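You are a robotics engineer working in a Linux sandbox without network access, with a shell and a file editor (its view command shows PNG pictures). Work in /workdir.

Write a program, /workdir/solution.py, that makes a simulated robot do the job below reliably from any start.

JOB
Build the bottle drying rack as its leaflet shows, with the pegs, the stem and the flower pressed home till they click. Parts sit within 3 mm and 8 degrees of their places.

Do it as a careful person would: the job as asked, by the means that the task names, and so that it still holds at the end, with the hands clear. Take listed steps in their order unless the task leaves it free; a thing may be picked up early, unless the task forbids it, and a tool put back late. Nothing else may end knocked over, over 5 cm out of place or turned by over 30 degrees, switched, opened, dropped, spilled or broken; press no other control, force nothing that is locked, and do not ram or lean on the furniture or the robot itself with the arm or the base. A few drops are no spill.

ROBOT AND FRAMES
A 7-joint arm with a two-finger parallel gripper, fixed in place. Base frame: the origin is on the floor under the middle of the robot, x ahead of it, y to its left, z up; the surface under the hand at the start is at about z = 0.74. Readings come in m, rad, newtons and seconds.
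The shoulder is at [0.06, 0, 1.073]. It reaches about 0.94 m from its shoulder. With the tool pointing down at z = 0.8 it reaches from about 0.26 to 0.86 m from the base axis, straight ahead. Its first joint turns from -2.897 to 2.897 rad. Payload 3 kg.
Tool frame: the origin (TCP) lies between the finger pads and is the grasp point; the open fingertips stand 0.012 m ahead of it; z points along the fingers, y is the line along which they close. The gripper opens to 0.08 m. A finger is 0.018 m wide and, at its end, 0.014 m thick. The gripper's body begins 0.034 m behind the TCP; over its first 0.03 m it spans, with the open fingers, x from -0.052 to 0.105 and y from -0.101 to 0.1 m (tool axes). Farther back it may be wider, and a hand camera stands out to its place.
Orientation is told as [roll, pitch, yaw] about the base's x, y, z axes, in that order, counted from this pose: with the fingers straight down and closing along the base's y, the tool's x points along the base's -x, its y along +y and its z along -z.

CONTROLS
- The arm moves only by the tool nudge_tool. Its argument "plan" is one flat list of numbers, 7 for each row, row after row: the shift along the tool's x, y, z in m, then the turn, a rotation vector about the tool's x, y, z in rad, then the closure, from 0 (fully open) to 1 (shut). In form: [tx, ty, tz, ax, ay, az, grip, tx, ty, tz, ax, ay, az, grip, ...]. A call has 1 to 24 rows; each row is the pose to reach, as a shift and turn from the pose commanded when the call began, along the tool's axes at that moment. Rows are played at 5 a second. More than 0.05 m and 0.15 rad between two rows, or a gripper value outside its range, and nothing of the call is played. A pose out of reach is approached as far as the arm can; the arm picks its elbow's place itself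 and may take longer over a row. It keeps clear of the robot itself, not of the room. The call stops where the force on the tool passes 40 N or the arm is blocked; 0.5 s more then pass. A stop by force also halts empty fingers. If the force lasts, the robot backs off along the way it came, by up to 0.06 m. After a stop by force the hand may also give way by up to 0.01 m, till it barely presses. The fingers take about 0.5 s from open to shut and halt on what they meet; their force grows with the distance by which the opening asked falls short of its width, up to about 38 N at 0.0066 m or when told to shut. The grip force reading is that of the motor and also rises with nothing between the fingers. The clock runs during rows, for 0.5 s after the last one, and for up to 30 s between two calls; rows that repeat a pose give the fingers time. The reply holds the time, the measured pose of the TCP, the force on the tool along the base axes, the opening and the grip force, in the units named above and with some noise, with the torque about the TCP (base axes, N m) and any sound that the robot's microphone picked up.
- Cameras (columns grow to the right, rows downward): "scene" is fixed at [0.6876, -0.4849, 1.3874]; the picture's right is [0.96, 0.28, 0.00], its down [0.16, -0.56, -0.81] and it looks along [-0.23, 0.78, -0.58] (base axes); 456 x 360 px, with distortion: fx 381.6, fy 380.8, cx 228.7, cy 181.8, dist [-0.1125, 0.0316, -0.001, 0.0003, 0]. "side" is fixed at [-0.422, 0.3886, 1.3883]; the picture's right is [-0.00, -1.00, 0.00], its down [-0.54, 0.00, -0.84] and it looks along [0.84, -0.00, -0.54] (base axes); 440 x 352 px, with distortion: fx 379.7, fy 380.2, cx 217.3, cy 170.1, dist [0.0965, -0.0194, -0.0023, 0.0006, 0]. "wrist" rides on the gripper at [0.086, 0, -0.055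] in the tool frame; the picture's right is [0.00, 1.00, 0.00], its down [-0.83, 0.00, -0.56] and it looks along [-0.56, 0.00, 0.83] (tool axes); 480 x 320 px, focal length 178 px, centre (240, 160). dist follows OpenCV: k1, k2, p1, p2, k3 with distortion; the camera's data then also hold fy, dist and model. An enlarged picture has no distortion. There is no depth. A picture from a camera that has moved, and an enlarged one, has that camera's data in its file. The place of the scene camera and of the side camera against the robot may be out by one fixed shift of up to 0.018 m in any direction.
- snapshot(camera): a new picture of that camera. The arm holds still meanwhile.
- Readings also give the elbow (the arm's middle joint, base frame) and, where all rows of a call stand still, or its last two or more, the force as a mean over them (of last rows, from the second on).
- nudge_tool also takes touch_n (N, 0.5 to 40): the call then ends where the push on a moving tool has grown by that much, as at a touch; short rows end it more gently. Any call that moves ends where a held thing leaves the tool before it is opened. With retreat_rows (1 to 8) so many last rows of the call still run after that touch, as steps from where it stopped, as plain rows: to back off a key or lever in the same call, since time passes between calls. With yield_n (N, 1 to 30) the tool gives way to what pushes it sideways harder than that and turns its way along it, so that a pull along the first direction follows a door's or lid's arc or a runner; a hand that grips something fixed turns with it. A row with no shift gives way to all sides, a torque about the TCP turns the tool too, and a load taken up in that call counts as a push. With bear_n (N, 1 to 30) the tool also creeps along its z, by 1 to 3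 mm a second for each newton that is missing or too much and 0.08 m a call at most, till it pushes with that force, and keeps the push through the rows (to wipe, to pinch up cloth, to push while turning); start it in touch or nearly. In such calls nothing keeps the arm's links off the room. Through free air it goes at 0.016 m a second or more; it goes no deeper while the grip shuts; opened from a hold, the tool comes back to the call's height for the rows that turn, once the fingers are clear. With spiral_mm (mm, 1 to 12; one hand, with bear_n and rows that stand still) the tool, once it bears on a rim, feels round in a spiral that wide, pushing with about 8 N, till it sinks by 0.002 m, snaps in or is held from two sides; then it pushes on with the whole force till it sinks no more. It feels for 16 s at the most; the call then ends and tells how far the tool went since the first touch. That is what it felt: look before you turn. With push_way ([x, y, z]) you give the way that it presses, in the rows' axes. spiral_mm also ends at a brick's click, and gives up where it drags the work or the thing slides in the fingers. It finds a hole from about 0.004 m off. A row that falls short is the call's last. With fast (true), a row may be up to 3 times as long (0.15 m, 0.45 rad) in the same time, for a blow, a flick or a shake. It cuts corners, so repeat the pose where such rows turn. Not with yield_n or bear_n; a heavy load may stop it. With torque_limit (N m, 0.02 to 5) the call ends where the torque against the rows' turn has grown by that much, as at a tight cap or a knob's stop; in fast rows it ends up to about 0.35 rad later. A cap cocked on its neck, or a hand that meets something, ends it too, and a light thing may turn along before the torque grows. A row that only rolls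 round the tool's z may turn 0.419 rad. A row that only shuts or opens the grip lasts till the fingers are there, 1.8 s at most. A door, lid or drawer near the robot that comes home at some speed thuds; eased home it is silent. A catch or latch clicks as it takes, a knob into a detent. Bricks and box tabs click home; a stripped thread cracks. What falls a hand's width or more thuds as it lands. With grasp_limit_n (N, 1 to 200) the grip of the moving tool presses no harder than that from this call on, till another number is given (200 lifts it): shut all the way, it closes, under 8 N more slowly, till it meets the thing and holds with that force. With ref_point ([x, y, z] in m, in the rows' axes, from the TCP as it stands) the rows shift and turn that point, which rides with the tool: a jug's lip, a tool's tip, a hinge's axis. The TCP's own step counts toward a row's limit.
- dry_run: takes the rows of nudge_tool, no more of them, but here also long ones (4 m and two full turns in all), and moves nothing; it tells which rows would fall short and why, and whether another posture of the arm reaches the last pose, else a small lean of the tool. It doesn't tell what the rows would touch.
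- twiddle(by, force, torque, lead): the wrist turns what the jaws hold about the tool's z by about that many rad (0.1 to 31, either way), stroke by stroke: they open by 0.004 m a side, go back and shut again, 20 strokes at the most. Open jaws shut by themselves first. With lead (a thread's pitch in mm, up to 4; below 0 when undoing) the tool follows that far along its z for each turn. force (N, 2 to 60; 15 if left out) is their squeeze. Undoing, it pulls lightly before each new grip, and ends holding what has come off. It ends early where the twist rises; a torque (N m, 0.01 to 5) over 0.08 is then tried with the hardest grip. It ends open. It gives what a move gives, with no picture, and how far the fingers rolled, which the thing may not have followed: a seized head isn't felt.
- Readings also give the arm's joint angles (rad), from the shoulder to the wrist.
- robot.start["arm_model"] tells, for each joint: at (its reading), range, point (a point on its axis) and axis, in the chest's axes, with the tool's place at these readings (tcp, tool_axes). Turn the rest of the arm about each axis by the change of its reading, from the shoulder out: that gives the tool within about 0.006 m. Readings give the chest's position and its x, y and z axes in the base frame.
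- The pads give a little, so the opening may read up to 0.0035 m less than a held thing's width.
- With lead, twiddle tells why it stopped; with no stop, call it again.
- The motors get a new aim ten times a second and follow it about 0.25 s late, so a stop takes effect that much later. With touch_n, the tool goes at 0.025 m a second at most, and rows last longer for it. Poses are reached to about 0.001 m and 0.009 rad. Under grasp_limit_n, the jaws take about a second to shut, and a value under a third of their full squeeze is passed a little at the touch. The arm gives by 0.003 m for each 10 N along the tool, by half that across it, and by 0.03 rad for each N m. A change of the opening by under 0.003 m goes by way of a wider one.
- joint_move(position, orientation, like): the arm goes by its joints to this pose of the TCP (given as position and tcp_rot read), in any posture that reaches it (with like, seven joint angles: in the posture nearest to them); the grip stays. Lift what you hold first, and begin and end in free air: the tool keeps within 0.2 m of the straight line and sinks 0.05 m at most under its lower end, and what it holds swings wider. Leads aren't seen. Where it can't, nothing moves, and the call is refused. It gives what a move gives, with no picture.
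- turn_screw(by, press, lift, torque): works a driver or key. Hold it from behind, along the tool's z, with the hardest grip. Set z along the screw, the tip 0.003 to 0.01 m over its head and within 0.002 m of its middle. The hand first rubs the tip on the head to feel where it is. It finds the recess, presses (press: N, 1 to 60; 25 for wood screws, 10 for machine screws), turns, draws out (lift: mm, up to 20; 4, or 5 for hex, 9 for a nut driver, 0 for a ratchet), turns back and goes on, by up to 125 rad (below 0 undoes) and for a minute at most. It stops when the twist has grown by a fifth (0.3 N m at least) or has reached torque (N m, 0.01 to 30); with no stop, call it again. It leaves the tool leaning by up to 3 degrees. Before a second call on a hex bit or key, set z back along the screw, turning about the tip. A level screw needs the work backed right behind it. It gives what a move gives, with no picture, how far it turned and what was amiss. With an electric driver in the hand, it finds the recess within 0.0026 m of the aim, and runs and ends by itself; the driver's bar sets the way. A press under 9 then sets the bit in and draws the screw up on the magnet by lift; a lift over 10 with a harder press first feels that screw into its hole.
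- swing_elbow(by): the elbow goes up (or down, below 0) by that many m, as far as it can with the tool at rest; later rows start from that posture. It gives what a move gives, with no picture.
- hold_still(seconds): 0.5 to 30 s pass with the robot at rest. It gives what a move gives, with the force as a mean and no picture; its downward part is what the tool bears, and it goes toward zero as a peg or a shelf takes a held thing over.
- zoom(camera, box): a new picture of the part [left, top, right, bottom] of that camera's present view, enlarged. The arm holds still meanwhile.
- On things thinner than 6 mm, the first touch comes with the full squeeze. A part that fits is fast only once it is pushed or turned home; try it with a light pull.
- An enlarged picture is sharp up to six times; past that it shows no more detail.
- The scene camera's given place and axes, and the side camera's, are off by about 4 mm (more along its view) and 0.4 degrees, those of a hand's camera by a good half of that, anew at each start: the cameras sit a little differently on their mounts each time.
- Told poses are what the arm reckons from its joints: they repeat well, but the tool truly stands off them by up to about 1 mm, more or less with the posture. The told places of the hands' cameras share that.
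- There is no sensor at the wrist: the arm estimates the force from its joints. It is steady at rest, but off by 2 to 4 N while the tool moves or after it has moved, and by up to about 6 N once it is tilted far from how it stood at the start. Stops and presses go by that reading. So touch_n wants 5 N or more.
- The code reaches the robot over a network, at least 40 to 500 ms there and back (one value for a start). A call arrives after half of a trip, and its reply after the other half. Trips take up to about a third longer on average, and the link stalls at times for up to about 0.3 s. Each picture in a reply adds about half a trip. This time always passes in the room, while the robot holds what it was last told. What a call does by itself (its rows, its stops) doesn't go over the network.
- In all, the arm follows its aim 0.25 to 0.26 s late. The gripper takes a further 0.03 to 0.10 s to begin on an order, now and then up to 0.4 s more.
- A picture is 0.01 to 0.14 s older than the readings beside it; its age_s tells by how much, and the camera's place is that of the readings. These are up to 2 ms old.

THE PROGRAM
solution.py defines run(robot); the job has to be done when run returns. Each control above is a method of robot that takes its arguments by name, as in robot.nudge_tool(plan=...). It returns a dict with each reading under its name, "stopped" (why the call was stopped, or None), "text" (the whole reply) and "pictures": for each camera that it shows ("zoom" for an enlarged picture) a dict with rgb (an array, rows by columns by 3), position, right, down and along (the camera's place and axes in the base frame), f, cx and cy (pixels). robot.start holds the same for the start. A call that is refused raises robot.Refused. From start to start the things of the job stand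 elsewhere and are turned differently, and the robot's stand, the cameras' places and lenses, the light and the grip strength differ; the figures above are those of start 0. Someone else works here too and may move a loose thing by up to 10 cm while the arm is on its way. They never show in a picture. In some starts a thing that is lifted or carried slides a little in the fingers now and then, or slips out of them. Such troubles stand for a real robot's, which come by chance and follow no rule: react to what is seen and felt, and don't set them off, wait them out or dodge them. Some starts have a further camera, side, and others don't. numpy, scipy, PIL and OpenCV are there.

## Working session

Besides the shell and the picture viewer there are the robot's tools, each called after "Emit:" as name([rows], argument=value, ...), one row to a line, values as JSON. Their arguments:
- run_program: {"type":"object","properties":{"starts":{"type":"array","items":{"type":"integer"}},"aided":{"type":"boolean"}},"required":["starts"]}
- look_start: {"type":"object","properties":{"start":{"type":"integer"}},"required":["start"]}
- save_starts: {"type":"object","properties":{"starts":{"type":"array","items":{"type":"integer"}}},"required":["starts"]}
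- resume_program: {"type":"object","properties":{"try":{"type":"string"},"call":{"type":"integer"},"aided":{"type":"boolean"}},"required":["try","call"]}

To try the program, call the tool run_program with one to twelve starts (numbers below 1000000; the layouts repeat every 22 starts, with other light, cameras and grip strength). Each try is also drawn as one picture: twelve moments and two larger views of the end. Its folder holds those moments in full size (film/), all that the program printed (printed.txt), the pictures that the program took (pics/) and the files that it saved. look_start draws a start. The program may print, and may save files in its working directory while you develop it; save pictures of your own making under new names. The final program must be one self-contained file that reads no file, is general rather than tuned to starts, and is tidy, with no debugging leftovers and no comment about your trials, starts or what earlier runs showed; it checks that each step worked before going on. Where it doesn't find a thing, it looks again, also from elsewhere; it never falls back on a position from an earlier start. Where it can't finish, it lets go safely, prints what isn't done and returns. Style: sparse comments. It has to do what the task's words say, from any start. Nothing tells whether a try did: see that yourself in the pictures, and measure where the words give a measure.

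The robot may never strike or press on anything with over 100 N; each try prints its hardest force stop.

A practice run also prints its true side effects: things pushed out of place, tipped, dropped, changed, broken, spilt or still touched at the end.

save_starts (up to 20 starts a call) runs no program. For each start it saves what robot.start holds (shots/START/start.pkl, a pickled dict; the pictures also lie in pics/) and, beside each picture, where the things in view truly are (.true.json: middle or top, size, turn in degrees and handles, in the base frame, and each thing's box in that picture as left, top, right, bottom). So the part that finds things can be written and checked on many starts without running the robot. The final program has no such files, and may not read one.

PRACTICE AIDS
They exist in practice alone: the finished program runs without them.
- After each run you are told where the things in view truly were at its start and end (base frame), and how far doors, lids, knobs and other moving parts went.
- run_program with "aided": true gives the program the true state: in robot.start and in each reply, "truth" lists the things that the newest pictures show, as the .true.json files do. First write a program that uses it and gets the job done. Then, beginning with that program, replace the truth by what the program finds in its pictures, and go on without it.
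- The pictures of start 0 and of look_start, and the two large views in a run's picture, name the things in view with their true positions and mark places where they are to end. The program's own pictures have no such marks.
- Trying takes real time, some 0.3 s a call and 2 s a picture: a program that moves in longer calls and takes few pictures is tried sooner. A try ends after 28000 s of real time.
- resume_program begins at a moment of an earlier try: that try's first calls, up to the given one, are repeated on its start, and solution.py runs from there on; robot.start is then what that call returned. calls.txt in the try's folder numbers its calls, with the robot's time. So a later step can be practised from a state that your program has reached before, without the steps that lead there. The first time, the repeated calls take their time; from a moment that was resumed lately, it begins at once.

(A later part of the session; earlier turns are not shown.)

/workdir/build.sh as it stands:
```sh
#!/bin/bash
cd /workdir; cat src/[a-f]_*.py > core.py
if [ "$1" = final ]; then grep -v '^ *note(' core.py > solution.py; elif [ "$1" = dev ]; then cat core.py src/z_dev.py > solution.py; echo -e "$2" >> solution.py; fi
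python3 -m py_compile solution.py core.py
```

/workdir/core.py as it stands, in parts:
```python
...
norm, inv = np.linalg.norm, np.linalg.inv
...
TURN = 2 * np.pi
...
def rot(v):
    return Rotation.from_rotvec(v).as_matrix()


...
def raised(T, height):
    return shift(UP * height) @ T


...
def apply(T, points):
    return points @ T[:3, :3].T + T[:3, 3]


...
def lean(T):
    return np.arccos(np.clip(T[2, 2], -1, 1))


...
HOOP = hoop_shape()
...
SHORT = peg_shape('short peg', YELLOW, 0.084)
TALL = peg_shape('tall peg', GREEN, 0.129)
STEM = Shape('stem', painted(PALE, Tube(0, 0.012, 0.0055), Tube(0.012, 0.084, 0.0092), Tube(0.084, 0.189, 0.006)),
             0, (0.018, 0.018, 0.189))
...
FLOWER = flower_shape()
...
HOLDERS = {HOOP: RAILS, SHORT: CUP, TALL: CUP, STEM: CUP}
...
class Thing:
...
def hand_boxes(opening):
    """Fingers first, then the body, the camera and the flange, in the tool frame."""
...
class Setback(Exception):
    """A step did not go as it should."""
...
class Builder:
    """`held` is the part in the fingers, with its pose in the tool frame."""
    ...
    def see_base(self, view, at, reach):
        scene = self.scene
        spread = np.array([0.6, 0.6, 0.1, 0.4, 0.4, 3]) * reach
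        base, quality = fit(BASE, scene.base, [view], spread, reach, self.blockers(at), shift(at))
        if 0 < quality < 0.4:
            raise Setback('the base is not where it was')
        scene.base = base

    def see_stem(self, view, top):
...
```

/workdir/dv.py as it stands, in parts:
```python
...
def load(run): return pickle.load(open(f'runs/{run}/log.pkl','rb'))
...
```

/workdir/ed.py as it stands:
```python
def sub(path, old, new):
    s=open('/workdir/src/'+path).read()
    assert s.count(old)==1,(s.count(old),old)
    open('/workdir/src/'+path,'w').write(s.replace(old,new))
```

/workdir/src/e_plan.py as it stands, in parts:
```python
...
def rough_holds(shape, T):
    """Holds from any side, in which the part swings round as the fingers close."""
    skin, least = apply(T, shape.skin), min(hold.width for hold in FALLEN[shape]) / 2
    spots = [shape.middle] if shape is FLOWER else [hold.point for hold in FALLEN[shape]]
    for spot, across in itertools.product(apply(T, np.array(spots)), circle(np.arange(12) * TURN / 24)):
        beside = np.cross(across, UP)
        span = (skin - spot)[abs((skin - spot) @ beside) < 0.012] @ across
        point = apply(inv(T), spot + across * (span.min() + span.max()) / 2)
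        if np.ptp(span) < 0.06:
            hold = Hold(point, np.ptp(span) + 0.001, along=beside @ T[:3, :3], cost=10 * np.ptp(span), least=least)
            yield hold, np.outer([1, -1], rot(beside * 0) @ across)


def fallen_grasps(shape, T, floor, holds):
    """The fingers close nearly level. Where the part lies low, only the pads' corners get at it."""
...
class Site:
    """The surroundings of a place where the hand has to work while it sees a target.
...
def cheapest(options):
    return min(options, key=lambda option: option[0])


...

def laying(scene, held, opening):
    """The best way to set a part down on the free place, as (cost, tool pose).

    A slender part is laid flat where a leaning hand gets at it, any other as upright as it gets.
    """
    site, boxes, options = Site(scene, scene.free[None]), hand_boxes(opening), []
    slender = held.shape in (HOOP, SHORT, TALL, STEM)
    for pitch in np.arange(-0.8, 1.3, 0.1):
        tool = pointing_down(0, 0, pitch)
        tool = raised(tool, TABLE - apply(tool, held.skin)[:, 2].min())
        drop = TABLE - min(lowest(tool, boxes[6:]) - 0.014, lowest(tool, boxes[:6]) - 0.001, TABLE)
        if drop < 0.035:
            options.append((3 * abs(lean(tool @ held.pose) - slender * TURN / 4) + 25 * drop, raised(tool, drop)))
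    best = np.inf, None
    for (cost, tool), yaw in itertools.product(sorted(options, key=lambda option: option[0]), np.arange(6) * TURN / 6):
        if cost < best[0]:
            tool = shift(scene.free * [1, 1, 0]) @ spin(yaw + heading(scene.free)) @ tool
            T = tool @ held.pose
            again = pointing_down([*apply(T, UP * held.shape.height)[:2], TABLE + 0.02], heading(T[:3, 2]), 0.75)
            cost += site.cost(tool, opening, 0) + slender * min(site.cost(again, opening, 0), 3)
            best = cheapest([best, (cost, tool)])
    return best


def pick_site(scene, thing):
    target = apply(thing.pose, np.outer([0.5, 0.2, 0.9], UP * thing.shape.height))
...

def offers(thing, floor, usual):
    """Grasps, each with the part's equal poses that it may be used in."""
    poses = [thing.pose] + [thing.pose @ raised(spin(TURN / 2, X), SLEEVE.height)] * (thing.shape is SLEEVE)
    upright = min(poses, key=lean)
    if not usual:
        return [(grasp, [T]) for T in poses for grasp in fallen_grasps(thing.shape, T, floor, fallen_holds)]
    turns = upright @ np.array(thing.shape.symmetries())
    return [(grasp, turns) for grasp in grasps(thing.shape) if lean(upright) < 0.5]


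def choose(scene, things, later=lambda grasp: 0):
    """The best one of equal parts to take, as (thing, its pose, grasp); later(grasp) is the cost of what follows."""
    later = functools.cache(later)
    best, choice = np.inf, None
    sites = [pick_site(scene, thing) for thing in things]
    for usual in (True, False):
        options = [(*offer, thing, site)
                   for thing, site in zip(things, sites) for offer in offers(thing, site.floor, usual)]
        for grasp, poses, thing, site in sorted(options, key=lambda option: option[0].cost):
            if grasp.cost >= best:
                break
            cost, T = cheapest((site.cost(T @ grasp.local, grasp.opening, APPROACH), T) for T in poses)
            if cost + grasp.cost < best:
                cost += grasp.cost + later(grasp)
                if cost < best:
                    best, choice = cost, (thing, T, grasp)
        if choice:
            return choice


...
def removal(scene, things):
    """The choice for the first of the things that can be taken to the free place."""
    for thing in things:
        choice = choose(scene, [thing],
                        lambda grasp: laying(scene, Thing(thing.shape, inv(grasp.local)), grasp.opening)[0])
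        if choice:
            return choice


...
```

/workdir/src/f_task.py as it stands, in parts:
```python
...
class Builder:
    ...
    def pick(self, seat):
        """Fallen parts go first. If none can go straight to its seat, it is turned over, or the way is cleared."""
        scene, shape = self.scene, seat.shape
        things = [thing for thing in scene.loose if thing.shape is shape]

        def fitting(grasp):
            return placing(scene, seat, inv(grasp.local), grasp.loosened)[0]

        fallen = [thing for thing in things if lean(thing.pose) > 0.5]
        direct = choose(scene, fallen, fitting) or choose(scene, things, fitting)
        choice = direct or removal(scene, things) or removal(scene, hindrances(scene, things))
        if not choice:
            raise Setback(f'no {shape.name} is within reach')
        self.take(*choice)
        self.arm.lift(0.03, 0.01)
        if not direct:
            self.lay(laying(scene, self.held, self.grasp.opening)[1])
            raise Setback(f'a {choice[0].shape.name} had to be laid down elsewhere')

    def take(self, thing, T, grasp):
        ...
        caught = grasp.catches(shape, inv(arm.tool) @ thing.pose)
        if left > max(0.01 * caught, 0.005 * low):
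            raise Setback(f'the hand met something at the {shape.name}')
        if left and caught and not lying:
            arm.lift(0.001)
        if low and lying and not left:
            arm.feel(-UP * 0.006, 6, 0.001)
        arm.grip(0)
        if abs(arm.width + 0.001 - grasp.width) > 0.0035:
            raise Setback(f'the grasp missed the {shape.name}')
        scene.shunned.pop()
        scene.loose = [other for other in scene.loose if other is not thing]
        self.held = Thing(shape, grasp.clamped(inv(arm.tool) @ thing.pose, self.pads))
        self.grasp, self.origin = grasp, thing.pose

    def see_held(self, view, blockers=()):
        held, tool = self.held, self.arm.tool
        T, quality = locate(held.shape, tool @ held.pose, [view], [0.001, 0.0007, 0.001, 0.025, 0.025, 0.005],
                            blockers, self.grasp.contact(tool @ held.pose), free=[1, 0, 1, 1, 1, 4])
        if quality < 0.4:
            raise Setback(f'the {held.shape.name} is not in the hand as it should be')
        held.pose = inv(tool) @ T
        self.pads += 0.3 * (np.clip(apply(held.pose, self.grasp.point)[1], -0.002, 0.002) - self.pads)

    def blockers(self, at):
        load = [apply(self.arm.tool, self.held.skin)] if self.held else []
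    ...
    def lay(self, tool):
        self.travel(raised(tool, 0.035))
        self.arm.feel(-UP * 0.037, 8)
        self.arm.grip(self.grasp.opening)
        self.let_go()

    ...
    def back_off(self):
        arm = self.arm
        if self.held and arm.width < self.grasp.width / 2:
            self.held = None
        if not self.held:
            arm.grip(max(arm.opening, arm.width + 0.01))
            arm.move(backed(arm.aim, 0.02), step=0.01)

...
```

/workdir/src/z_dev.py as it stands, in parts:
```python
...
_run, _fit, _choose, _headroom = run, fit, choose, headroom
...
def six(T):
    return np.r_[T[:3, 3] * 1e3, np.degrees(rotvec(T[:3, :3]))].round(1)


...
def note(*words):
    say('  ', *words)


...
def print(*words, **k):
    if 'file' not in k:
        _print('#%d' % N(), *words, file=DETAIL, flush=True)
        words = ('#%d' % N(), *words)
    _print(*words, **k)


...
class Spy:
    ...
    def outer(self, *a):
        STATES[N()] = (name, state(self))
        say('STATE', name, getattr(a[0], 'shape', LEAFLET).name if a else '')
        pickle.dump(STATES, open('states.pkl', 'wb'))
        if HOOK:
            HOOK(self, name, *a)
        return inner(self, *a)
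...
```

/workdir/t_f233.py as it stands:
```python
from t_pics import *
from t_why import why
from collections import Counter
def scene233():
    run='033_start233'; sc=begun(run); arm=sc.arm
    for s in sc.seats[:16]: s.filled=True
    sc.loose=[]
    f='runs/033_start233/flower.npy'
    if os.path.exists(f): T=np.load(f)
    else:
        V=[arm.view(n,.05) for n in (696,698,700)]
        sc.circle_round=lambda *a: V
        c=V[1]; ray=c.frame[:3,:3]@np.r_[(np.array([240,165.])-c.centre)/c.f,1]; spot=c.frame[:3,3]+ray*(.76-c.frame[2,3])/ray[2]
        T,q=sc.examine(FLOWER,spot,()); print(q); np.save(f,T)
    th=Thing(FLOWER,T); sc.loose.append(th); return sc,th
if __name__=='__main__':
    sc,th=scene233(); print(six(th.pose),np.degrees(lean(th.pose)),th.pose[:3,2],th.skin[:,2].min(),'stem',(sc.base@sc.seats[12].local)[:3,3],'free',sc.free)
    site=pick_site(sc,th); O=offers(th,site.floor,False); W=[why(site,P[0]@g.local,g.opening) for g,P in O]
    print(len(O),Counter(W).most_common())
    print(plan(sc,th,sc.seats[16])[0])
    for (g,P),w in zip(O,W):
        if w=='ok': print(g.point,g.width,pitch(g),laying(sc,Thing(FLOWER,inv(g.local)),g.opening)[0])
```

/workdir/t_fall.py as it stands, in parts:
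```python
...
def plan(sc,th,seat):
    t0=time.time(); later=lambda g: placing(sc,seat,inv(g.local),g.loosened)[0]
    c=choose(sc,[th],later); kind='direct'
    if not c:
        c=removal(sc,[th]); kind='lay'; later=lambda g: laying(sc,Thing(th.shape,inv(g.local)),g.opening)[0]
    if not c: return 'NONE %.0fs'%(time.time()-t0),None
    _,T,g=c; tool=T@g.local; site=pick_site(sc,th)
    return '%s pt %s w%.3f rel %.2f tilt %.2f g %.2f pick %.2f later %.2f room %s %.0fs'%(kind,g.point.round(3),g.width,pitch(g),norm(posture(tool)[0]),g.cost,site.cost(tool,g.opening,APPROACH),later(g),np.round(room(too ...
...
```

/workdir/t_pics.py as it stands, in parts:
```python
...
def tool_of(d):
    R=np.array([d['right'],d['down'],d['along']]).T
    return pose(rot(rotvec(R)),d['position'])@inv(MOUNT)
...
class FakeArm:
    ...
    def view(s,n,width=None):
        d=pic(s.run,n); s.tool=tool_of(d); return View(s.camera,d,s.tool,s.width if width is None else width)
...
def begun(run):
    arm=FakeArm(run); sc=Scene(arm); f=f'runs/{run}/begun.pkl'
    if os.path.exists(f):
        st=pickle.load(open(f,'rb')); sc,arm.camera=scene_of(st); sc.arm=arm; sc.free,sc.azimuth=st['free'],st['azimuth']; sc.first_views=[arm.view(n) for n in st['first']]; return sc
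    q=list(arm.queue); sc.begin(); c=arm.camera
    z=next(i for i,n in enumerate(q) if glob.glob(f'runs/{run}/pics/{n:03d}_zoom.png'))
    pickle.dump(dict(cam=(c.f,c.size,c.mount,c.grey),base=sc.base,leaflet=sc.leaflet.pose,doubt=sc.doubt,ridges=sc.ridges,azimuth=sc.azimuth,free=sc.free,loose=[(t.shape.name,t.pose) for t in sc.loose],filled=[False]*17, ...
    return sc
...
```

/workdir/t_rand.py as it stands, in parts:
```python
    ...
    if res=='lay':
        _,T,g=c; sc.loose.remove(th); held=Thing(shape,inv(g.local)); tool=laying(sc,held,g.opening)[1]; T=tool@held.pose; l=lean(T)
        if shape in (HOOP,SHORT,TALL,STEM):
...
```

```bash
cd /workdir && cat > t_h225.py <<'EOF'
from t_pics import *
for s in range(8):
    S=pickle.load(open(f'shots/{s}/start.pkl','rb')); print(s,six(inv(TT(S))@tool_of(S['pictures']['wrist'])),S['pictures']['wrist']['f'])
run='033_start225'; sc=begun(run); arm=sc.arm
for s in sc.seats[:16]: s.filled=True
sc.loose=[]
b=Builder.__new__(Builder); b.arm,b.scene,b.pads,b.held=arm,sc,0,None
seat=sc.seats[16]; B=sc.base
for n in (412,423,435):
    sc.base=B; v=arm.view(n,.039); m=apply(sc.base@seat.local,UP*seat.depth)
    b.see_base(v,m,.004); print(six(inv(B)@sc.base),end=' '); b.see_stem(v,m); print(six(inv(B)@sc.base))
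EOF
python3 t_h225.py
```

```text
0 [-1.  -1.   1.5 -1.5  0.8 -0.8] 177.7
1 [ 0.2  1.4  1.2  0.2 -1.7 -0.9] 177.7
2 [-0.1 -1.5  1.1  1.  -0.9  1.6] 177.7
3 [ 0.3  0.8  1.4  0.6 -0.5  0.4] 177.7
4 [-0.7 -1.5  1.2  0.9 -1.5  1. ] 177.7
5 [-1.3  0.6  1.1  0.4 -0.1  0.3] 177.7
6 [0.  1.3 1.4 1.8 0.6 0.5] 177.7
7 [-0.9  1.7  1.4 -0.1 -0.2  0.6] 177.7
[-0.1  0.3  0.2 -0.3 -0.2  1.5] [ 0.4  0.6  0.1 -0.3 -0.2  1.5]
[ 0.2  0.2 -0.1 -0.3  0.4  0.9] [ 0.4  0.7 -0.2 -0.3  0.4  0.9]
[-0.3  0.2  0.  -0.3  0.2  1.1] [ 0.1  0.6 -0.  -0.3  0.2  1.1]
```

```bash
cd /workdir && python3 - <<'EOF'
from ed import sub
sub('e_plan.py','''            yield hold, np.outer([1, -1], rot(beside * 0) @ across)
''','''            yield hold, [across, -across]
''')
sub('e_plan.py','''cost=10 * np.ptp(span), least=least)''','''cost=0.5 + 10 * np.ptp(span), least=least)''')
sub('e_plan.py','''def laying(scene, held, opening):
    """The best way to set a part down on the free place, as (cost, tool pose).

    A slender part is laid flat where a leaning hand gets at it, any other as upright as it gets.
    """
    site, boxes, options = Site(scene, scene.free[None]), hand_boxes(opening), []
    slender = held.shape in (HOOP, SHORT, TALL, STEM)
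    for pitch in np.arange(-0.8, 1.3, 0.1):
''','''def lowerings(held, opening):
    """Tool poses that set a part down, as (cost, pose): a slender one flat, any other as upright as it gets."""
    boxes, slender, options = hand_boxes(opening), held.shape in HOLDERS, []
    for pitch in np.arange(-0.8, 1.3, 0.1):
''')
sub('e_plan.py','''            options.append((3 * abs(lean(tool @ held.pose) - slender * TURN / 4) + 25 * drop, raised(tool, drop)))
    best = np.inf, None
    for (cost, tool), yaw in itertools.product(sorted(options, key=lambda option: option[0]), np.arange(6) * TURN / 6):
''','''            cost = 3 * abs(lean(tool @ held.pose) - slender * TURN / 4) + 25 * drop + 0.3 * pitch ** 2
            options.append((cost, raised(tool, drop)))
    return sorted(options, key=lambda option: option[0])


def laying(scene, held, opening):
    """The tool pose that sets a part down on the free place, where a leaning hand gets at a slender one again."""
    site, slender, best = Site(scene, scene.free[None]), held.shape in HOLDERS, (np.inf, None)
    for (cost, tool), yaw in itertools.product(lowerings(held, opening), np.arange(6) * TURN / 6):
''')
sub('e_plan.py','''            best = cheapest([best, (cost, tool)])
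    return best
''','''            best = cheapest([best, (cost, tool)])
    if best[1] is None:
        raise Setback(f'there is no room to lay the {held.shape.name} down')
    return best[1]
''')
sub('e_plan.py','''def offers(thing, floor, usual):''','''def offers(thing, floor, kind):''')
sub('e_plan.py','''    if not usual:
        return [(grasp, [T]) for T in poses for grasp in fallen_grasps(thing.shape, T, floor, fallen_holds)]
''','''    if kind:
        return [(grasp, [T]) for T in poses for holds in kind for grasp in fallen_grasps(thing.shape, T, floor, holds)]
''')
sub('e_plan.py','''def choose(scene, things, later=lambda grasp: 0):''','''def choose(scene, things, later=lambda grasp: 0, unusual=(fallen_holds,)):''')
sub('e_plan.py','''    for usual in (True, False):
        options = [(*offer, thing, site)
                   for thing, site in zip(things, sites) for offer in offers(thing, site.floor, usual)]
''','''    for kind in (None, unusual):
        options = [(*offer, thing, site)
                   for thing, site in zip(things, sites) for offer in offers(thing, site.floor, kind)]
''')
sub('e_plan.py','''        choice = choose(scene, [thing],
                        lambda grasp: laying(scene, Thing(thing.shape, inv(grasp.local)), grasp.opening)[0])
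''','''        def lowered(grasp):
            return min([np.inf] + [cost for cost, _ in lowerings(Thing(thing.shape, inv(grasp.local)), grasp.opening)])

        choice = choose(scene, [thing], lowered, (fallen_holds, rough_holds))
''')
sub('f_task.py','''self.lay(laying(scene, self.held, self.grasp.opening)[1])''','''self.lay(laying(scene, self.held, self.grasp.opening))''')
sub('f_task.py','''        if abs(arm.width + 0.001 - grasp.width) > 0.0035:''','''        if not grasp.least < arm.width + 0.001 < grasp.width + 0.0035:''')
sub('f_task.py','''arm.width < self.grasp.width / 2:''','''arm.width < 0.7 * self.grasp.least:''')
sub('f_task.py','''        self.pads += 0.3 * (np.clip(apply(held.pose, self.grasp.point)[1], -0.002, 0.002) - self.pads)
''','''        self.pads += 0.3 * (np.clip(apply(held.pose, self.grasp.point)[1], -0.002, 0.002) - self.pads)
        note('PADS', held.shape.name, round(quality, 2), apply(held.pose, self.grasp.point) * 1e3, round(self.pads * 1e3, 2), six(held.pose @ self.grasp.local))
''')
sub('z_dev.py','''def choose(scene, things, later=lambda grasp: 0):
    t0 = time.time()
    choice = _choose(scene, things, later)''','''def choose(scene, things, later=lambda grasp: 0, *more):
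    t0 = time.time()
    choice = _choose(scene, things, later, *more)''')
EOF
./build.sh dev "MAXSET=6; MAXT=1000"; sed -i 's/laying(sc,Thing(th.shape,inv(g.local)),g.opening)\[0\]/lowerings(Thing(th.shape,inv(g.local)),g.opening)[0][0]/' t_fall.py; sed -i 's/laying(sc,held,g.opening)\[1\]/laying(sc,held,g.opening)/' t_rand.py; cat > t_f233b.py <<'EOF'
from t_f233 import *
sc,th=scene233(); txt,c=plan(sc,th,sc.seats[16]); print(txt)
_,T,g=c; sc.loose=[]; held=Thing(FLOWER,inv(g.local)); tool=laying(sc,held,g.opening); print(six(tool),np.degrees(lean(tool@held.pose)))
EOF
python3 t_f233b.py
```

```text
lay pt [-0.    -0.001  0.013] w0.036 rel -0.82 tilt 0.70 g 0.85 pick 0.37 later 2.37 room [0.008 0.008] 5s
[  256.1   486.1   758.6 -1532.6  2539.9   153.8] 44.974582159938414
```

Emit:
run_program(starts=[225,233], aided=true)

```text
start 225: the program ran to its end; ended at 836 s after 464 calls; force stops 0; side effects: none; picture: runs/036_start225/film.png
truly, at the start (base frame, m): drying rack base middle [0.431, 0.346, 0.756], turned -51.0 degrees; plate hoop middle [0.053, 0.552, 0.782], turned -45.0 degrees; plate hoop middle [0.085, 0.52, 0.782], turned -45.0 degrees; plate hoop middle [0.117, 0.489, 0.782], turned -45.0 degrees; plate hoop middle [0.148, 0.457, 0.782], turned -45.0 degrees; plate hoop middle [0.18, 0.425, 0.782], turned -45.0 degrees; wide branch ring middle [0.324, 0.685, 0.758], turned 73.0 degrees; narrow branch ring middle [0.276, 0.274, 0.757], turned 40.0 degrees; spacer sleeve middle [0.39, 0.772, 0.76], turned 147.0 degrees; spoon pot middle [0.737, 0.284, 0.78], turned -59.0 degrees; short bottle peg middle [0.511, 0.08, 0.788], turned -45.0 degrees; short bottle peg middle [0.624, -0.033, 0.788], turned -45.0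 degrees; short bottle peg middle [0.639, 0.094, 0.788], turned -45.0 degrees; tall bottle peg middle [0.568, 0.023, 0.811], turned -45.0 degrees; tall bottle peg middle [0.582, 0.151, 0.811], turned -45.0 degrees; tall bottle peg middle [0.695, 0.037, 0.811], turned -45.0 degrees
truly, at the end (base frame, m): drying rack base middle [0.431, 0.346, 0.756], turned -51.0 degrees; plate hoop middle [0.308, 0.421, 0.797], turned -50.0 degrees; plate hoop middle [0.328, 0.398, 0.797], turned 130.0 degrees; plate hoop middle [0.346, 0.375, 0.797], turned -50.0 degrees; plate hoop middle [0.365, 0.352, 0.797], turned 130.0 degrees; plate hoop middle [0.384, 0.328, 0.797], turned -50.0 degrees; wide branch ring middle [0.406, 0.461, 0.862], turned 128.0 degrees; narrow branch ring middle [0.405, 0.461, 0.928], turned 39.0 degrees; spacer sleeve middle [0.405, 0.461, 0.891], turned -2.0 degrees; spoon pot middle [0.465, 0.392, 0.799], turned -99.0 degrees; short bottle peg middle [0.522, 0.337, 0.803], turned -135.0 degrees; short bottle peg middle [0.473, 0.297, 0.803], turned 81.0 degrees; short bottle peg middle [0.421, 0.255, 0.803], turned -56.0 degrees; tall bottle peg middle [0.563, 0.286, 0.826], turned -105.0 degrees; tall bottle peg middle [0.462, 0.205, 0.826], turned -55.0 degrees; tall bottle peg middle [0.513, 0.246, 0.826], turned -15.0 degrees
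#368 flower: the flower is not in the hand as it should be
#379 flower: the flower is not in the hand as it should be
#390 flower: the flower is not in the hand as it should be
#464 built
#464 calls 465 real 1229 s sim 836.1 {'nudge_tool': 1021, 'snapshot': 63, 'zoom': 56, 'joint_move': 3}

start 233: the program ran to its end; ended at 796 s after 395 calls; force stops 0; side effects: none; picture: runs/036_start233/film.png
truly, at the start (base frame, m): drying rack base middle [0.414, 0.258, 0.756], turned 53.0 degrees; plate hoop middle [0.053, 0.482, 0.782], turned -45.0 degrees; plate hoop middle [0.085, 0.45, 0.782], turned -45.0 degrees; plate hoop middle [0.117, 0.418, 0.782], turned -45.0 degrees; plate hoop middle [0.148, 0.386, 0.782], turned -45.0 degrees; plate hoop middle [0.18, 0.354, 0.782], turned -45.0 degrees; wide branch ring middle [0.049, 0.597, 0.757], turned 114.0 degrees; narrow branch ring middle [0.188, 0.559, 0.761], turned -38.0 degrees; spacer sleeve middle [0.221, 0.282, 0.76], turned -31.0 degrees; spoon pot middle [0.787, 0.282, 0.78], turned 121.0 degrees; short bottle peg middle [0.511, 0.009, 0.788], turned -45.0 degrees; short bottle peg middle [0.624, -0.104, 0.788], turned -45.0 degrees; short bottle peg middle [0.639, 0.023, 0.788], turned -45.0 degrees; tall bottle peg middle [0.568, -0.047, 0.811], turned -45.0 degrees; tall bottle peg middle [0.582, 0.08, 0.811], turned -45.0 degrees; tall bottle peg middle [0.695, -0.033, 0.811], turned -45.0 degrees
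truly, at the end (base frame, m): drying rack base middle [0.414, 0.258, 0.756], turned 53.0 degrees; plate hoop middle [0.37, 0.123, 0.797], turned -127.0 degrees; plate hoop middle [0.388, 0.146, 0.797], turned -127.0 degrees; plate hoop middle [0.407, 0.17, 0.797], turned -126.0 degrees; plate hoop middle [0.425, 0.194, 0.797], turned -126.0 degrees; plate hoop middle [0.443, 0.218, 0.797], turned -126.0 degrees; wide branch ring middle [0.309, 0.206, 0.862], turned 142.0 degrees; narrow branch ring middle [0.309, 0.207, 0.928], turned -37.0 degrees; spacer sleeve middle [0.309, 0.207, 0.891], turned 131.0 degrees; spoon pot middle [0.361, 0.279, 0.799], turned 21.0 degrees; short bottle peg middle [0.505, 0.271, 0.803], turned -5.0 degrees; short bottle peg middle [0.402, 0.35, 0.803], turned 155.0 degrees; short bottle peg middle [0.453, 0.31, 0.803], turned -136.0 degrees; tall bottle peg middle [0.493, 0.362, 0.826], turned -45.0 degrees; tall bottle peg middle [0.545, 0.322, 0.826], turned -46.0 degrees; tall bottle peg middle [0.442, 0.402, 0.826], turned 95.0 degrees
#395 built
#395 calls 396 real 1162 s sim 795.1 {'nudge_tool': 981, 'snapshot': 55, 'zoom': 71, 'joint_move': 3}
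```

```bash
cd /workdir && for s in 225 233; do echo == $s; grep -E "PADS" runs/036_start$s/detail.txt | cut -c1-130; done
```

```text
== 225
#49    PADS hoop 0.68 [-0.3537  1.3664 -0.805 ] 0.41 [-0.4  1.4 -0.8  0.6  0.   0.1]
#51    PADS hoop 0.68 [-0.2531  1.2016 -0.8868] 0.65 [-0.3  1.2 -0.9  0.8  0.3  0.2]
#70    PADS hoop 0.63 [ 0.4093 -1.3282  0.0951] 0.05 [ 0.4 -1.3  0.1  1.2  0.  -0.2]
#72    PADS hoop 0.63 [ 0.7999 -1.5225  0.0555] -0.42 [ 0.8 -1.5  0.1  0.9  0.3 -0.3]
#91    PADS hoop 0.68 [-0.2129  1.0751 -0.0359] 0.03 [-0.2  1.1 -0.   1.4  0.   0.1]
#93    PADS hoop 0.69 [-0.1258  1.5568 -0.2405] 0.49 [-0.1  1.6 -0.2  1.7  0.1  0. ]
#112    PADS hoop 0.65 [ 0.4574 -1.1843  0.1799] -0.01 [ 0.5 -1.2  0.2  1.3  0.4 -0.2]
#114    PADS hoop 0.6 [ 0.5172 -1.3637  0.1349] -0.42 [ 0.5 -1.4  0.1  1.2  0.5 -0.2]
#133    PADS hoop 0.68 [-0.3524  1.1655 -0.0292] 0.06 [-0.4  1.2 -0.   1.6  0.2  0.1]
#135    PADS hoop 0.68 [-0.2592  1.3421 -0.1536] 0.44 [-0.3  1.3 -0.2  1.7  0.5  0.1]
#157    PADS pot 0.75 [0.7661 1.3934 0.4421] 0.73 [ 0.8  1.4  0.4 -0.   0.2  0.1]
#159    PADS pot 0.81 [ 1.078   1.2296 -0.2367] 0.88 [ 1.1  1.2 -0.2 -0.   0.2  0.1]
#175    PADS short peg 0.78 [-0.552   0.6648 -0.9999] 0.81 [-0.6  0.7 -1.   0.  -0.2 -0.1]
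#177    PADS short peg 0.78 [-0.3525  0.6921 -1.2007] 0.78 [-0.4  0.7 -1.2 -0.  -0.1 -0.1]
#195    PADS short peg 0.68 [-0.0947  1.1764 -0.4758] 0.9 [-0.1  1.2 -0.5 -0.  -1.2  0.1]
#197    PADS short peg 0.7 [-0.2312  1.3519 -0.5497] 1.03 [-0.2  1.4 -0.5  0.  -1.1  0.1]
#216    PADS short peg 0.62 [0.6532 1.2095 1.4319] 1.09 [ 0.7  1.2  1.4 -0.   0.7 -0. ]
#218    PADS short peg 0.71 [1.4241 1.2466 1.5683] 1.13 [ 1.4  1.2  1.6 -0.1  1.  -0. ]
#234    PADS tall peg 0.81 [0.1775 1.2943 0.8548] 1.18 [ 0.2  1.3  0.9 -0.1 -0.  -0.2]
#236    PADS tall peg 0.77 [0.1863 1.2925 0.7619] 1.22 [ 0.2  1.3  0.8 -0.2  0.3 -0.1]
#252    PADS tall peg 0.82 [0.2521 1.843  0.0639] 1.4 [ 0.3  1.8  0.1 -0.2 -0.4 -0.3]
#254    PADS tall peg 0.75 [0.307  1.4273 0.0635] 1.41 [ 0.3  1.4  0.1 -0.1 -0.2 -0.3]
#270    PADS tall peg 0.73 [-0.2427  1.5264  0.7855] 1.45 [-0.2  1.5  0.8  0.   0.1 -0. ]
#272    PADS tall peg 0.77 [-0.0254  1.3895  0.6987] 1.43 [-0.   1.4  0.7  0.   0.4 -0. ]
#288    PADS stem 0.75 [-0.8795  1.2781  0.1999] 1.38 [-0.9  1.3  0.2  0.1 -0.8  0.1]
#290    PADS stem 0.77 [-1.7907  1.4076 -1.0806] 1.39 [-1.8  1.4 -1.1  0.1  0.1  0.1]
#307    PADS wide ring 0.83 [-1.953   1.5807 -1.129 ] 1.45 [-2.   1.6 -1.1  0.1  0.2 -0. ]
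#309    PADS wide ring 0.86 [-1.7589  1.5107 -1.3077] 1.47 [-1.8  1.5 -1.3  0.1  0.3  0.1]
#330    PADS sleeve 0.81 [ 1.5623  1.2965 -0.3   ] 1.42 [ 1.6  1.3 -0.3  0.6  4.2  0.4]
#332    PADS sleeve 0.79 [ 1.743   1.418  -0.7813] 1.42 [ 1.7  1.4 -0.8  0.6  4.5  0.4]
#348    PADS narrow ring 0.84 [-0.4044  1.1461 -0.2974] 1.34 [-0.4  1.1 -0.3 -0.   0.1 -0.3]
#350    PADS narrow ring 0.82 [ 0.0174  1.4134 -0.8269] 1.36 [ 0.   1.4 -0.8  0.   0.   0. ]
#440    PADS flower 0.73 [0.0528 2.2566 0.2248] 1.55 [ 0.1  2.3  0.2  0.   0.5 -0. ]
#442    PADS flower 0.72 [ 0.0277  2.2365 -0.2279] 1.69 [ 0.   2.2 -0.2 -0.1 -0.3 -0. ]
== 233
#49    PADS hoop 0.63 [ 0.7729  0.6521 -0.0108] 0.2 [ 0.8  0.7 -0.   1.2  1.   0.1]
#51    PADS hoop 0.61 [0.916  0.4395 0.0749] 0.27 [0.9 0.4 0.1 1.3 1.3 0. ]
#69    PADS hoop 0.64 [0.4225 0.4936 0.4873] 0.34 [0.4 0.5 0.5 0.8 0.7 0. ]
#71    PADS hoop 0.62 [0.6503 0.6893 0.5776] 0.44 [0.7 0.7 0.6 0.8 1.4 0. ]
#89    PADS hoop 0.65 [1.3248 0.6047 0.4811] 0.49 [ 1.3  0.6  0.5  0.8  0.8 -0. ]
#91    PADS hoop 0.62 [1.3043 0.6328 0.4087] 0.53 [1.3 0.6 0.4 1.  0.9 0. ]
#109    PADS hoop 0.65 [0.2916 0.9698 0.7843] 0.66 [0.3 1.  0.8 0.5 0.4 0. ]
#111    PADS hoop 0.62 [0.4737 0.9523 0.9488] 0.75 [0.5 1.  0.9 0.6 0.9 0. ]
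#129    PADS hoop 0.68 [0.1641 0.6985 0.4107] 0.74 [ 0.2  0.7  0.4  0.9  0.3 -0. ]
#131    PADS hoop 0.65 [0.2477 0.446  0.4746] 0.65 [ 0.2  0.4  0.5  1.1  0.6 -0. ]
#154    PADS pot 0.65 [1.1354 0.599  0.6341] 0.63 [1.1 0.6 0.6 0.2 0.4 0. ]
#156    PADS pot 0.76 [ 1.6215  0.597  -0.3413] 0.62 [ 1.6  0.6 -0.3  0.2  0.1  0.1]
#171    PADS short peg 0.75 [-0.0654  0.8289 -0.5708] 0.68 [-0.1  0.8 -0.6 -0.  -0.9  0.2]
#173    PADS short peg 0.7 [ 0.2985  1.1181 -0.6827] 0.81 [ 0.3  1.1 -0.7 -0.1 -0.6  0.2]
#191    PADS short peg 0.77 [-0.1932  1.3598  0.7346] 0.98 [-0.2  1.4  0.7 -0.1  0.5  0.1]
#193    PADS short peg 0.7 [0.2342 1.426  0.41  ] 1.11 [ 0.2  1.4  0.4 -0.1  0.6  0.1]
#210    PADS short peg 0.73 [-1.0241 -0.5843 -0.0918] 0.6 [-1.  -0.6 -0.1  0.1 -1.1 -0.2]
#212    PADS short peg 0.7 [-1.2264 -0.6926 -0.0689] 0.21 [-1.2 -0.7 -0.1  0.1 -1.2 -0.2]
#229    PADS tall peg 0.81 [0.2769 1.1195 0.1861] 0.49 [ 0.3  1.1  0.2 -0.1  0.2  0. ]
#231    PADS tall peg 0.76 [0.2441 1.1806 0.0475] 0.69 [ 0.2  1.2  0.  -0.   0.3  0. ]
#248    PADS tall peg 0.81 [0.2017 0.9871 0.7275] 0.78 [ 0.2  1.   0.7 -0.1 -0.   0. ]
#250    PADS tall peg 0.75 [-0.0516  1.2681 -0.1513] 0.93 [-0.1  1.3 -0.2 -0.1  0.3  0. ]
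#267    PADS tall peg 0.79 [ 0.0742  0.2595 -0.1563] 0.73 [ 0.1  0.3 -0.2  0.1 -1.7  0.3]
#269    PADS tall peg 0.75 [0.2937 0.2305 0.2924] 0.58 [ 0.3  0.2  0.3  0.1 -1.6  0.3]
#284    PADS stem 0.57 [ 0.2512  0.8577 -0.3402] 0.66 [ 0.3  0.9 -0.3  0.1 -0.4 -0.1]
#286    PADS stem 0.58 [-0.1281  0.886  -0.0827] 0.73 [-0.1  0.9 -0.1  0.2 -0.  -0.1]
#302    PADS wide ring 0.81 [ 1.4574 -0.6443  7.0645] 0.32 [ 1.5 -0.6  7.1 -0.9  0.7 -0.7]
#304    PADS wide ring 0.79 [ 1.8027 -0.5904  6.8367] 0.04 [ 1.8 -0.6  6.8 -0.8  0.7 -0.7]
#309    PADS wide ring 0.78 [ 1.6497 -0.6295  6.8362] -0.16 [ 1.6 -0.6  6.8 -0.7  0.6 -0.6]
#328    PADS sleeve 0.54 [-1.2623 -0.3769 -0.8093] -0.22 [-1.3 -0.4 -0.8  0.  -0.5  0.1]
#330    PADS sleeve 0.62 [-2.2749 -0.6056  0.0627] -0.34 [-2.3 -0.6  0.1  0.1 -1.4  0.1]
#347    PADS narrow ring 0.75 [-0.5345  0.9556 -0.1192] 0.05 [-0.5  1.  -0.1  0.   0.1  0.3]
#349    PADS narrow ring 0.75 [-0.3124  0.8459  0.3309] 0.29 [-0.3  0.8  0.3  0.   0.1  0.2]
#369    PADS flower 0.63 [-0.3554 -0.2616  0.2143] 0.12 [-0.4 -0.3  0.2  1.  -0.3 -0.1]
#371    PADS flower 0.68 [ 0.0786 -0.7006  0.1882] -0.12 [ 0.1 -0.7  0.2  1.6 -0.2 -0.2]
```

```bash
cd /workdir && awk '/STATE pick wide/,/STATE pick sleeve/' runs/036_start233/detail.txt | cut -c1-200; awk '/STATE pick flower/,/STATE regroup/' runs/036_start225/detail.txt | cut -c1-200 | head -30
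```

```text
#291 STATE pick wide ring
#291 wide ring at [0.0492 0.5991 0.7411] lean 0 wrist -0.38 tilt 0.16 stretch 0.495 room [0.0744 0.0375] grasp [0.    0.    0.029] 0.03 later 0.02 0.1s
#293      fit123 wide ring q 0.84 reach 0.003 d(tool) [-0.1 -0.3  1.5] mm rot [-0. -0. -0.] deg z 0.7397
#295      fit124 wide ring q 0.78 reach 0.003 d(tool) [ 0.1  0.1 -0.5] mm rot [0.1 0.  0. ] deg z 0.7401
#295      fit125 wide ring q 0.81 reach 0.003 d(tool) [ 0.  -0.1  0. ] mm rot [ 0.  0. -0.] deg z 0.7401
#299 STATE install wide ring
#302      fit126 base q 0.73 reach 0.004 d(tool) [ 0.2 -0.6 -0.2] mm rot [ 0.  0. -0.] deg z 0.7403
#302      fit127 wide ring q 0.12 reach 0.003 d(tool) [0.6 0.3 0.5] mm rot [ 0.  -0.5  0.1] deg z 0.9888
#302      fit128 wide ring q 0.81 reach 0.007 d(tool) [ 1.5 -0.9  6.5] mm rot [-0.9  0.6 -0.6] deg z 0.9828
#302      fit129 wide ring q 0.81 reach 0.003 d(tool) [ 0.  -0.1  0.1] mm rot [0.  0.1 0.1] deg z 0.9827
#302    PADS wide ring 0.81 [ 1.4574 -0.6443  7.0645] 0.32 [ 1.5 -0.6  7.1 -0.9  0.7 -0.7]
#302      fit130 stem q 0.66 reach 0.002 d(tool) [-0.4  0.2  0.1] mm rot [-0. -0.  0.] deg z 0.7609
#304      fit131 stem q 0.68 reach 0.002 d(tool) [-0.2 -0.   0.1] mm rot [-0. -0.  0.] deg z 0.7608
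#304      fit132 wide ring q 0.79 reach 0.003 d(tool) [ 0.3  0.  -0.2] mm rot [ 0.1  0.  -0.1] deg z 0.9717
#304    PADS wide ring 0.79 [ 1.8027 -0.5904  6.8367] 0.04 [ 1.8 -0.6  6.8 -0.8  0.7 -0.7]
#305    miss [ 0.6 -0.  -0.   0.3 -0.  -0.2] [ 0.6 -0.  -0.   0.3 -0.  -0.2]
#306      t=607.5 nudge_tool stopped in row 5: touch; the commanded pose now lies on the row's line, as far along as th | heard None [0.3087, 0.2078, 0.9846] [-0.7, 0.1, 1.9] 0.0227
#306    entered 0.1037 of 0.105 False [-0.7, 0.1, 1.9]
#309      fit133 stem q 0.64 reach 0.002 d(tool) [-0.5  0.1  0.1] mm rot [-0. -0.  0.] deg z 0.7608
#309      fit134 wide ring q 0.78 reach 0.003 d(tool) [-0.2 -0.1  0. ] mm rot [ 0.1 -0.2  0.1] deg z 0.9716
#309    PADS wide ring 0.78 [ 1.6497 -0.6295  6.8362] -0.16 [ 1.6 -0.6  6.8 -0.7  0.6 -0.6]
#310    miss [ 0.2  0.1 -0.2 -0.   0.2 -0.1] [ 0.2  0.1 -0.2 -0.   0.2 -0.1]
#311    entered 0.0895 of 0.105 False [0.8, 1.4, 0.3]
#315      fit135 wide ring q 0.84 reach 0.003 d(tool) [ 0.3  0.6 -0.2] mm rot [ 0.2 -0.1  0.6] deg z 0.8450
#315    inspected wide ring 0.84 [-0.6 -0.3  0.2  0.1 -0.1 -0.6]
#315 STATE pick sleeve
#356 STATE pick flower
#356 flower at [-0.0155  0.6354  0.7411] lean 4 wrist 0.10 tilt 0.24 stretch 0.535 room [1.     0.0284] grasp [0.    0.    0.016] 0.08 later 0.10 0.4s
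#359      fit146 flower q 0.75 reach 0.003 d(tool) [-0.4 -0.2  1.2] mm rot [-1.2 -1.6 -0.7] deg z 0.7400
#361      fit147 flower q 0.78 reach 0.003 d(tool) [-0.7  0.1  0.7] mm rot [-0.4 -1.9  0.1] deg z 0.7395
#361      fit148 flower q 0.77 reach 0.003 d(tool) [-0.3  0.   0.2] mm rot [-0.1 -0.2 -0.1] deg z 0.7393
#365 STATE install flower
#368      fit149 base q 0.63 reach 0.004 d(tool) [ 1.  -0.2 -0.3] mm rot [-0. -0. -0.] deg z 0.7403
#368      fit150 flower q 0.25 reach 0.003 d(tool) [-0.1 -0.  -0.3] mm rot [-0.  -0.2  0. ] deg z 0.9905
#368      fit151 flower q 0.31 reach 0.007 d(tool) [1.  0.1 0.1] mm rot [-1.5  4.5  0.8] deg z 0.9898
#368      fit152 flower q 0.30 reach 0.003 d(tool) [-0.  -0.1 -0.2] mm rot [-0.1  0.1  0. ] deg z 0.9899
#368      fit153 flower q 0.27 reach 0.014 d(tool) [ 0.1 -1.2 -0.1] mm rot [ 2.8  3.6 -2.1] deg z 0.9902
#368      fit154 flower q 0.28 reach 0.003 d(tool) [ 0.1 -0.1 -0. ] mm rot [ 0.2  0.3 -0. ] deg z 0.9902
#368      fit155 flower q 0.28 reach 0.024 d(tool) [-0.1 -1.2  0.1] mm rot [ 3.1  3.3 -1.3] deg z 0.9901
#368      fit156 flower q 0.28 reach 0.003 d(tool) [-0.  -0.1 -0.1] mm rot [-0.   0.1  0. ] deg z 0.9902
#368 flower: the flower is not in the hand as it should be
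#368 STATE regroup flower
#430 STATE pick flower
#430 flower at [-0.0148  0.6386  0.7395] lean 1 wrist -0.51 tilt 0.01 stretch 0.569 room [1.     0.0453] grasp [0.    0.    0.016] 0.00 later 0.04 0.3s
#432      fit235 flower q 0.76 reach 0.003 d(tool) [-0.9 -0.2  0.7] mm rot [ 0.2  0.1 -0.1] deg z 0.7388
#434      fit236 flower q 0.76 reach 0.003 d(tool) [ 0.2 -0.2 -0.8] mm rot [ 0.3 -0.9  0.1] deg z 0.7396
#434      fit237 flower q 0.76 reach 0.003 d(tool) [-0.1 -0.   0.1] mm rot [0. 0. 0.] deg z 0.7395
#438 STATE install flower
#440      fit238 base q 0.73 reach 0.004 d(tool) [ 0.1  0.2 -0. ] mm rot [0. 0. 0.] deg z 0.7404
#440      fit239 flower q 0.73 reach 0.003 d(tool) [0.1 1.  0.9] mm rot [-0.2  0.8 -0. ] deg z 0.9894
#440    PADS flower 0.73 [0.0528 2.2566 0.2248] 1.55 [ 0.1  2.3  0.2  0.   0.5 -0. ]
#440      fit240 stem q 0.63 reach 0.002 d(tool) [ 0.4 -0.6  0.1] mm rot [0. 0. 0.] deg z 0.7611
#442      fit241 stem q 0.61 reach 0.002 d(tool) [-0.1 -0.   0. ] mm rot [-0.  0.  0.] deg z 0.7611
#442      fit242 flower q 0.72 reach 0.003 d(tool) [-0.2  0.  -0.5] mm rot [-0.1 -0.8  0. ] deg z 0.9718
#442    PADS flower 0.72 [ 0.0277  2.2365 -0.2279] 1.69 [ 0.   2.2 -0.2 -0.1 -0.3 -0. ]
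#443    miss [-0.2 -0.2  0.3  0.1  0.1  0.3] [-0.2 -0.2  0.3  0.1  0.1  0.3]
```

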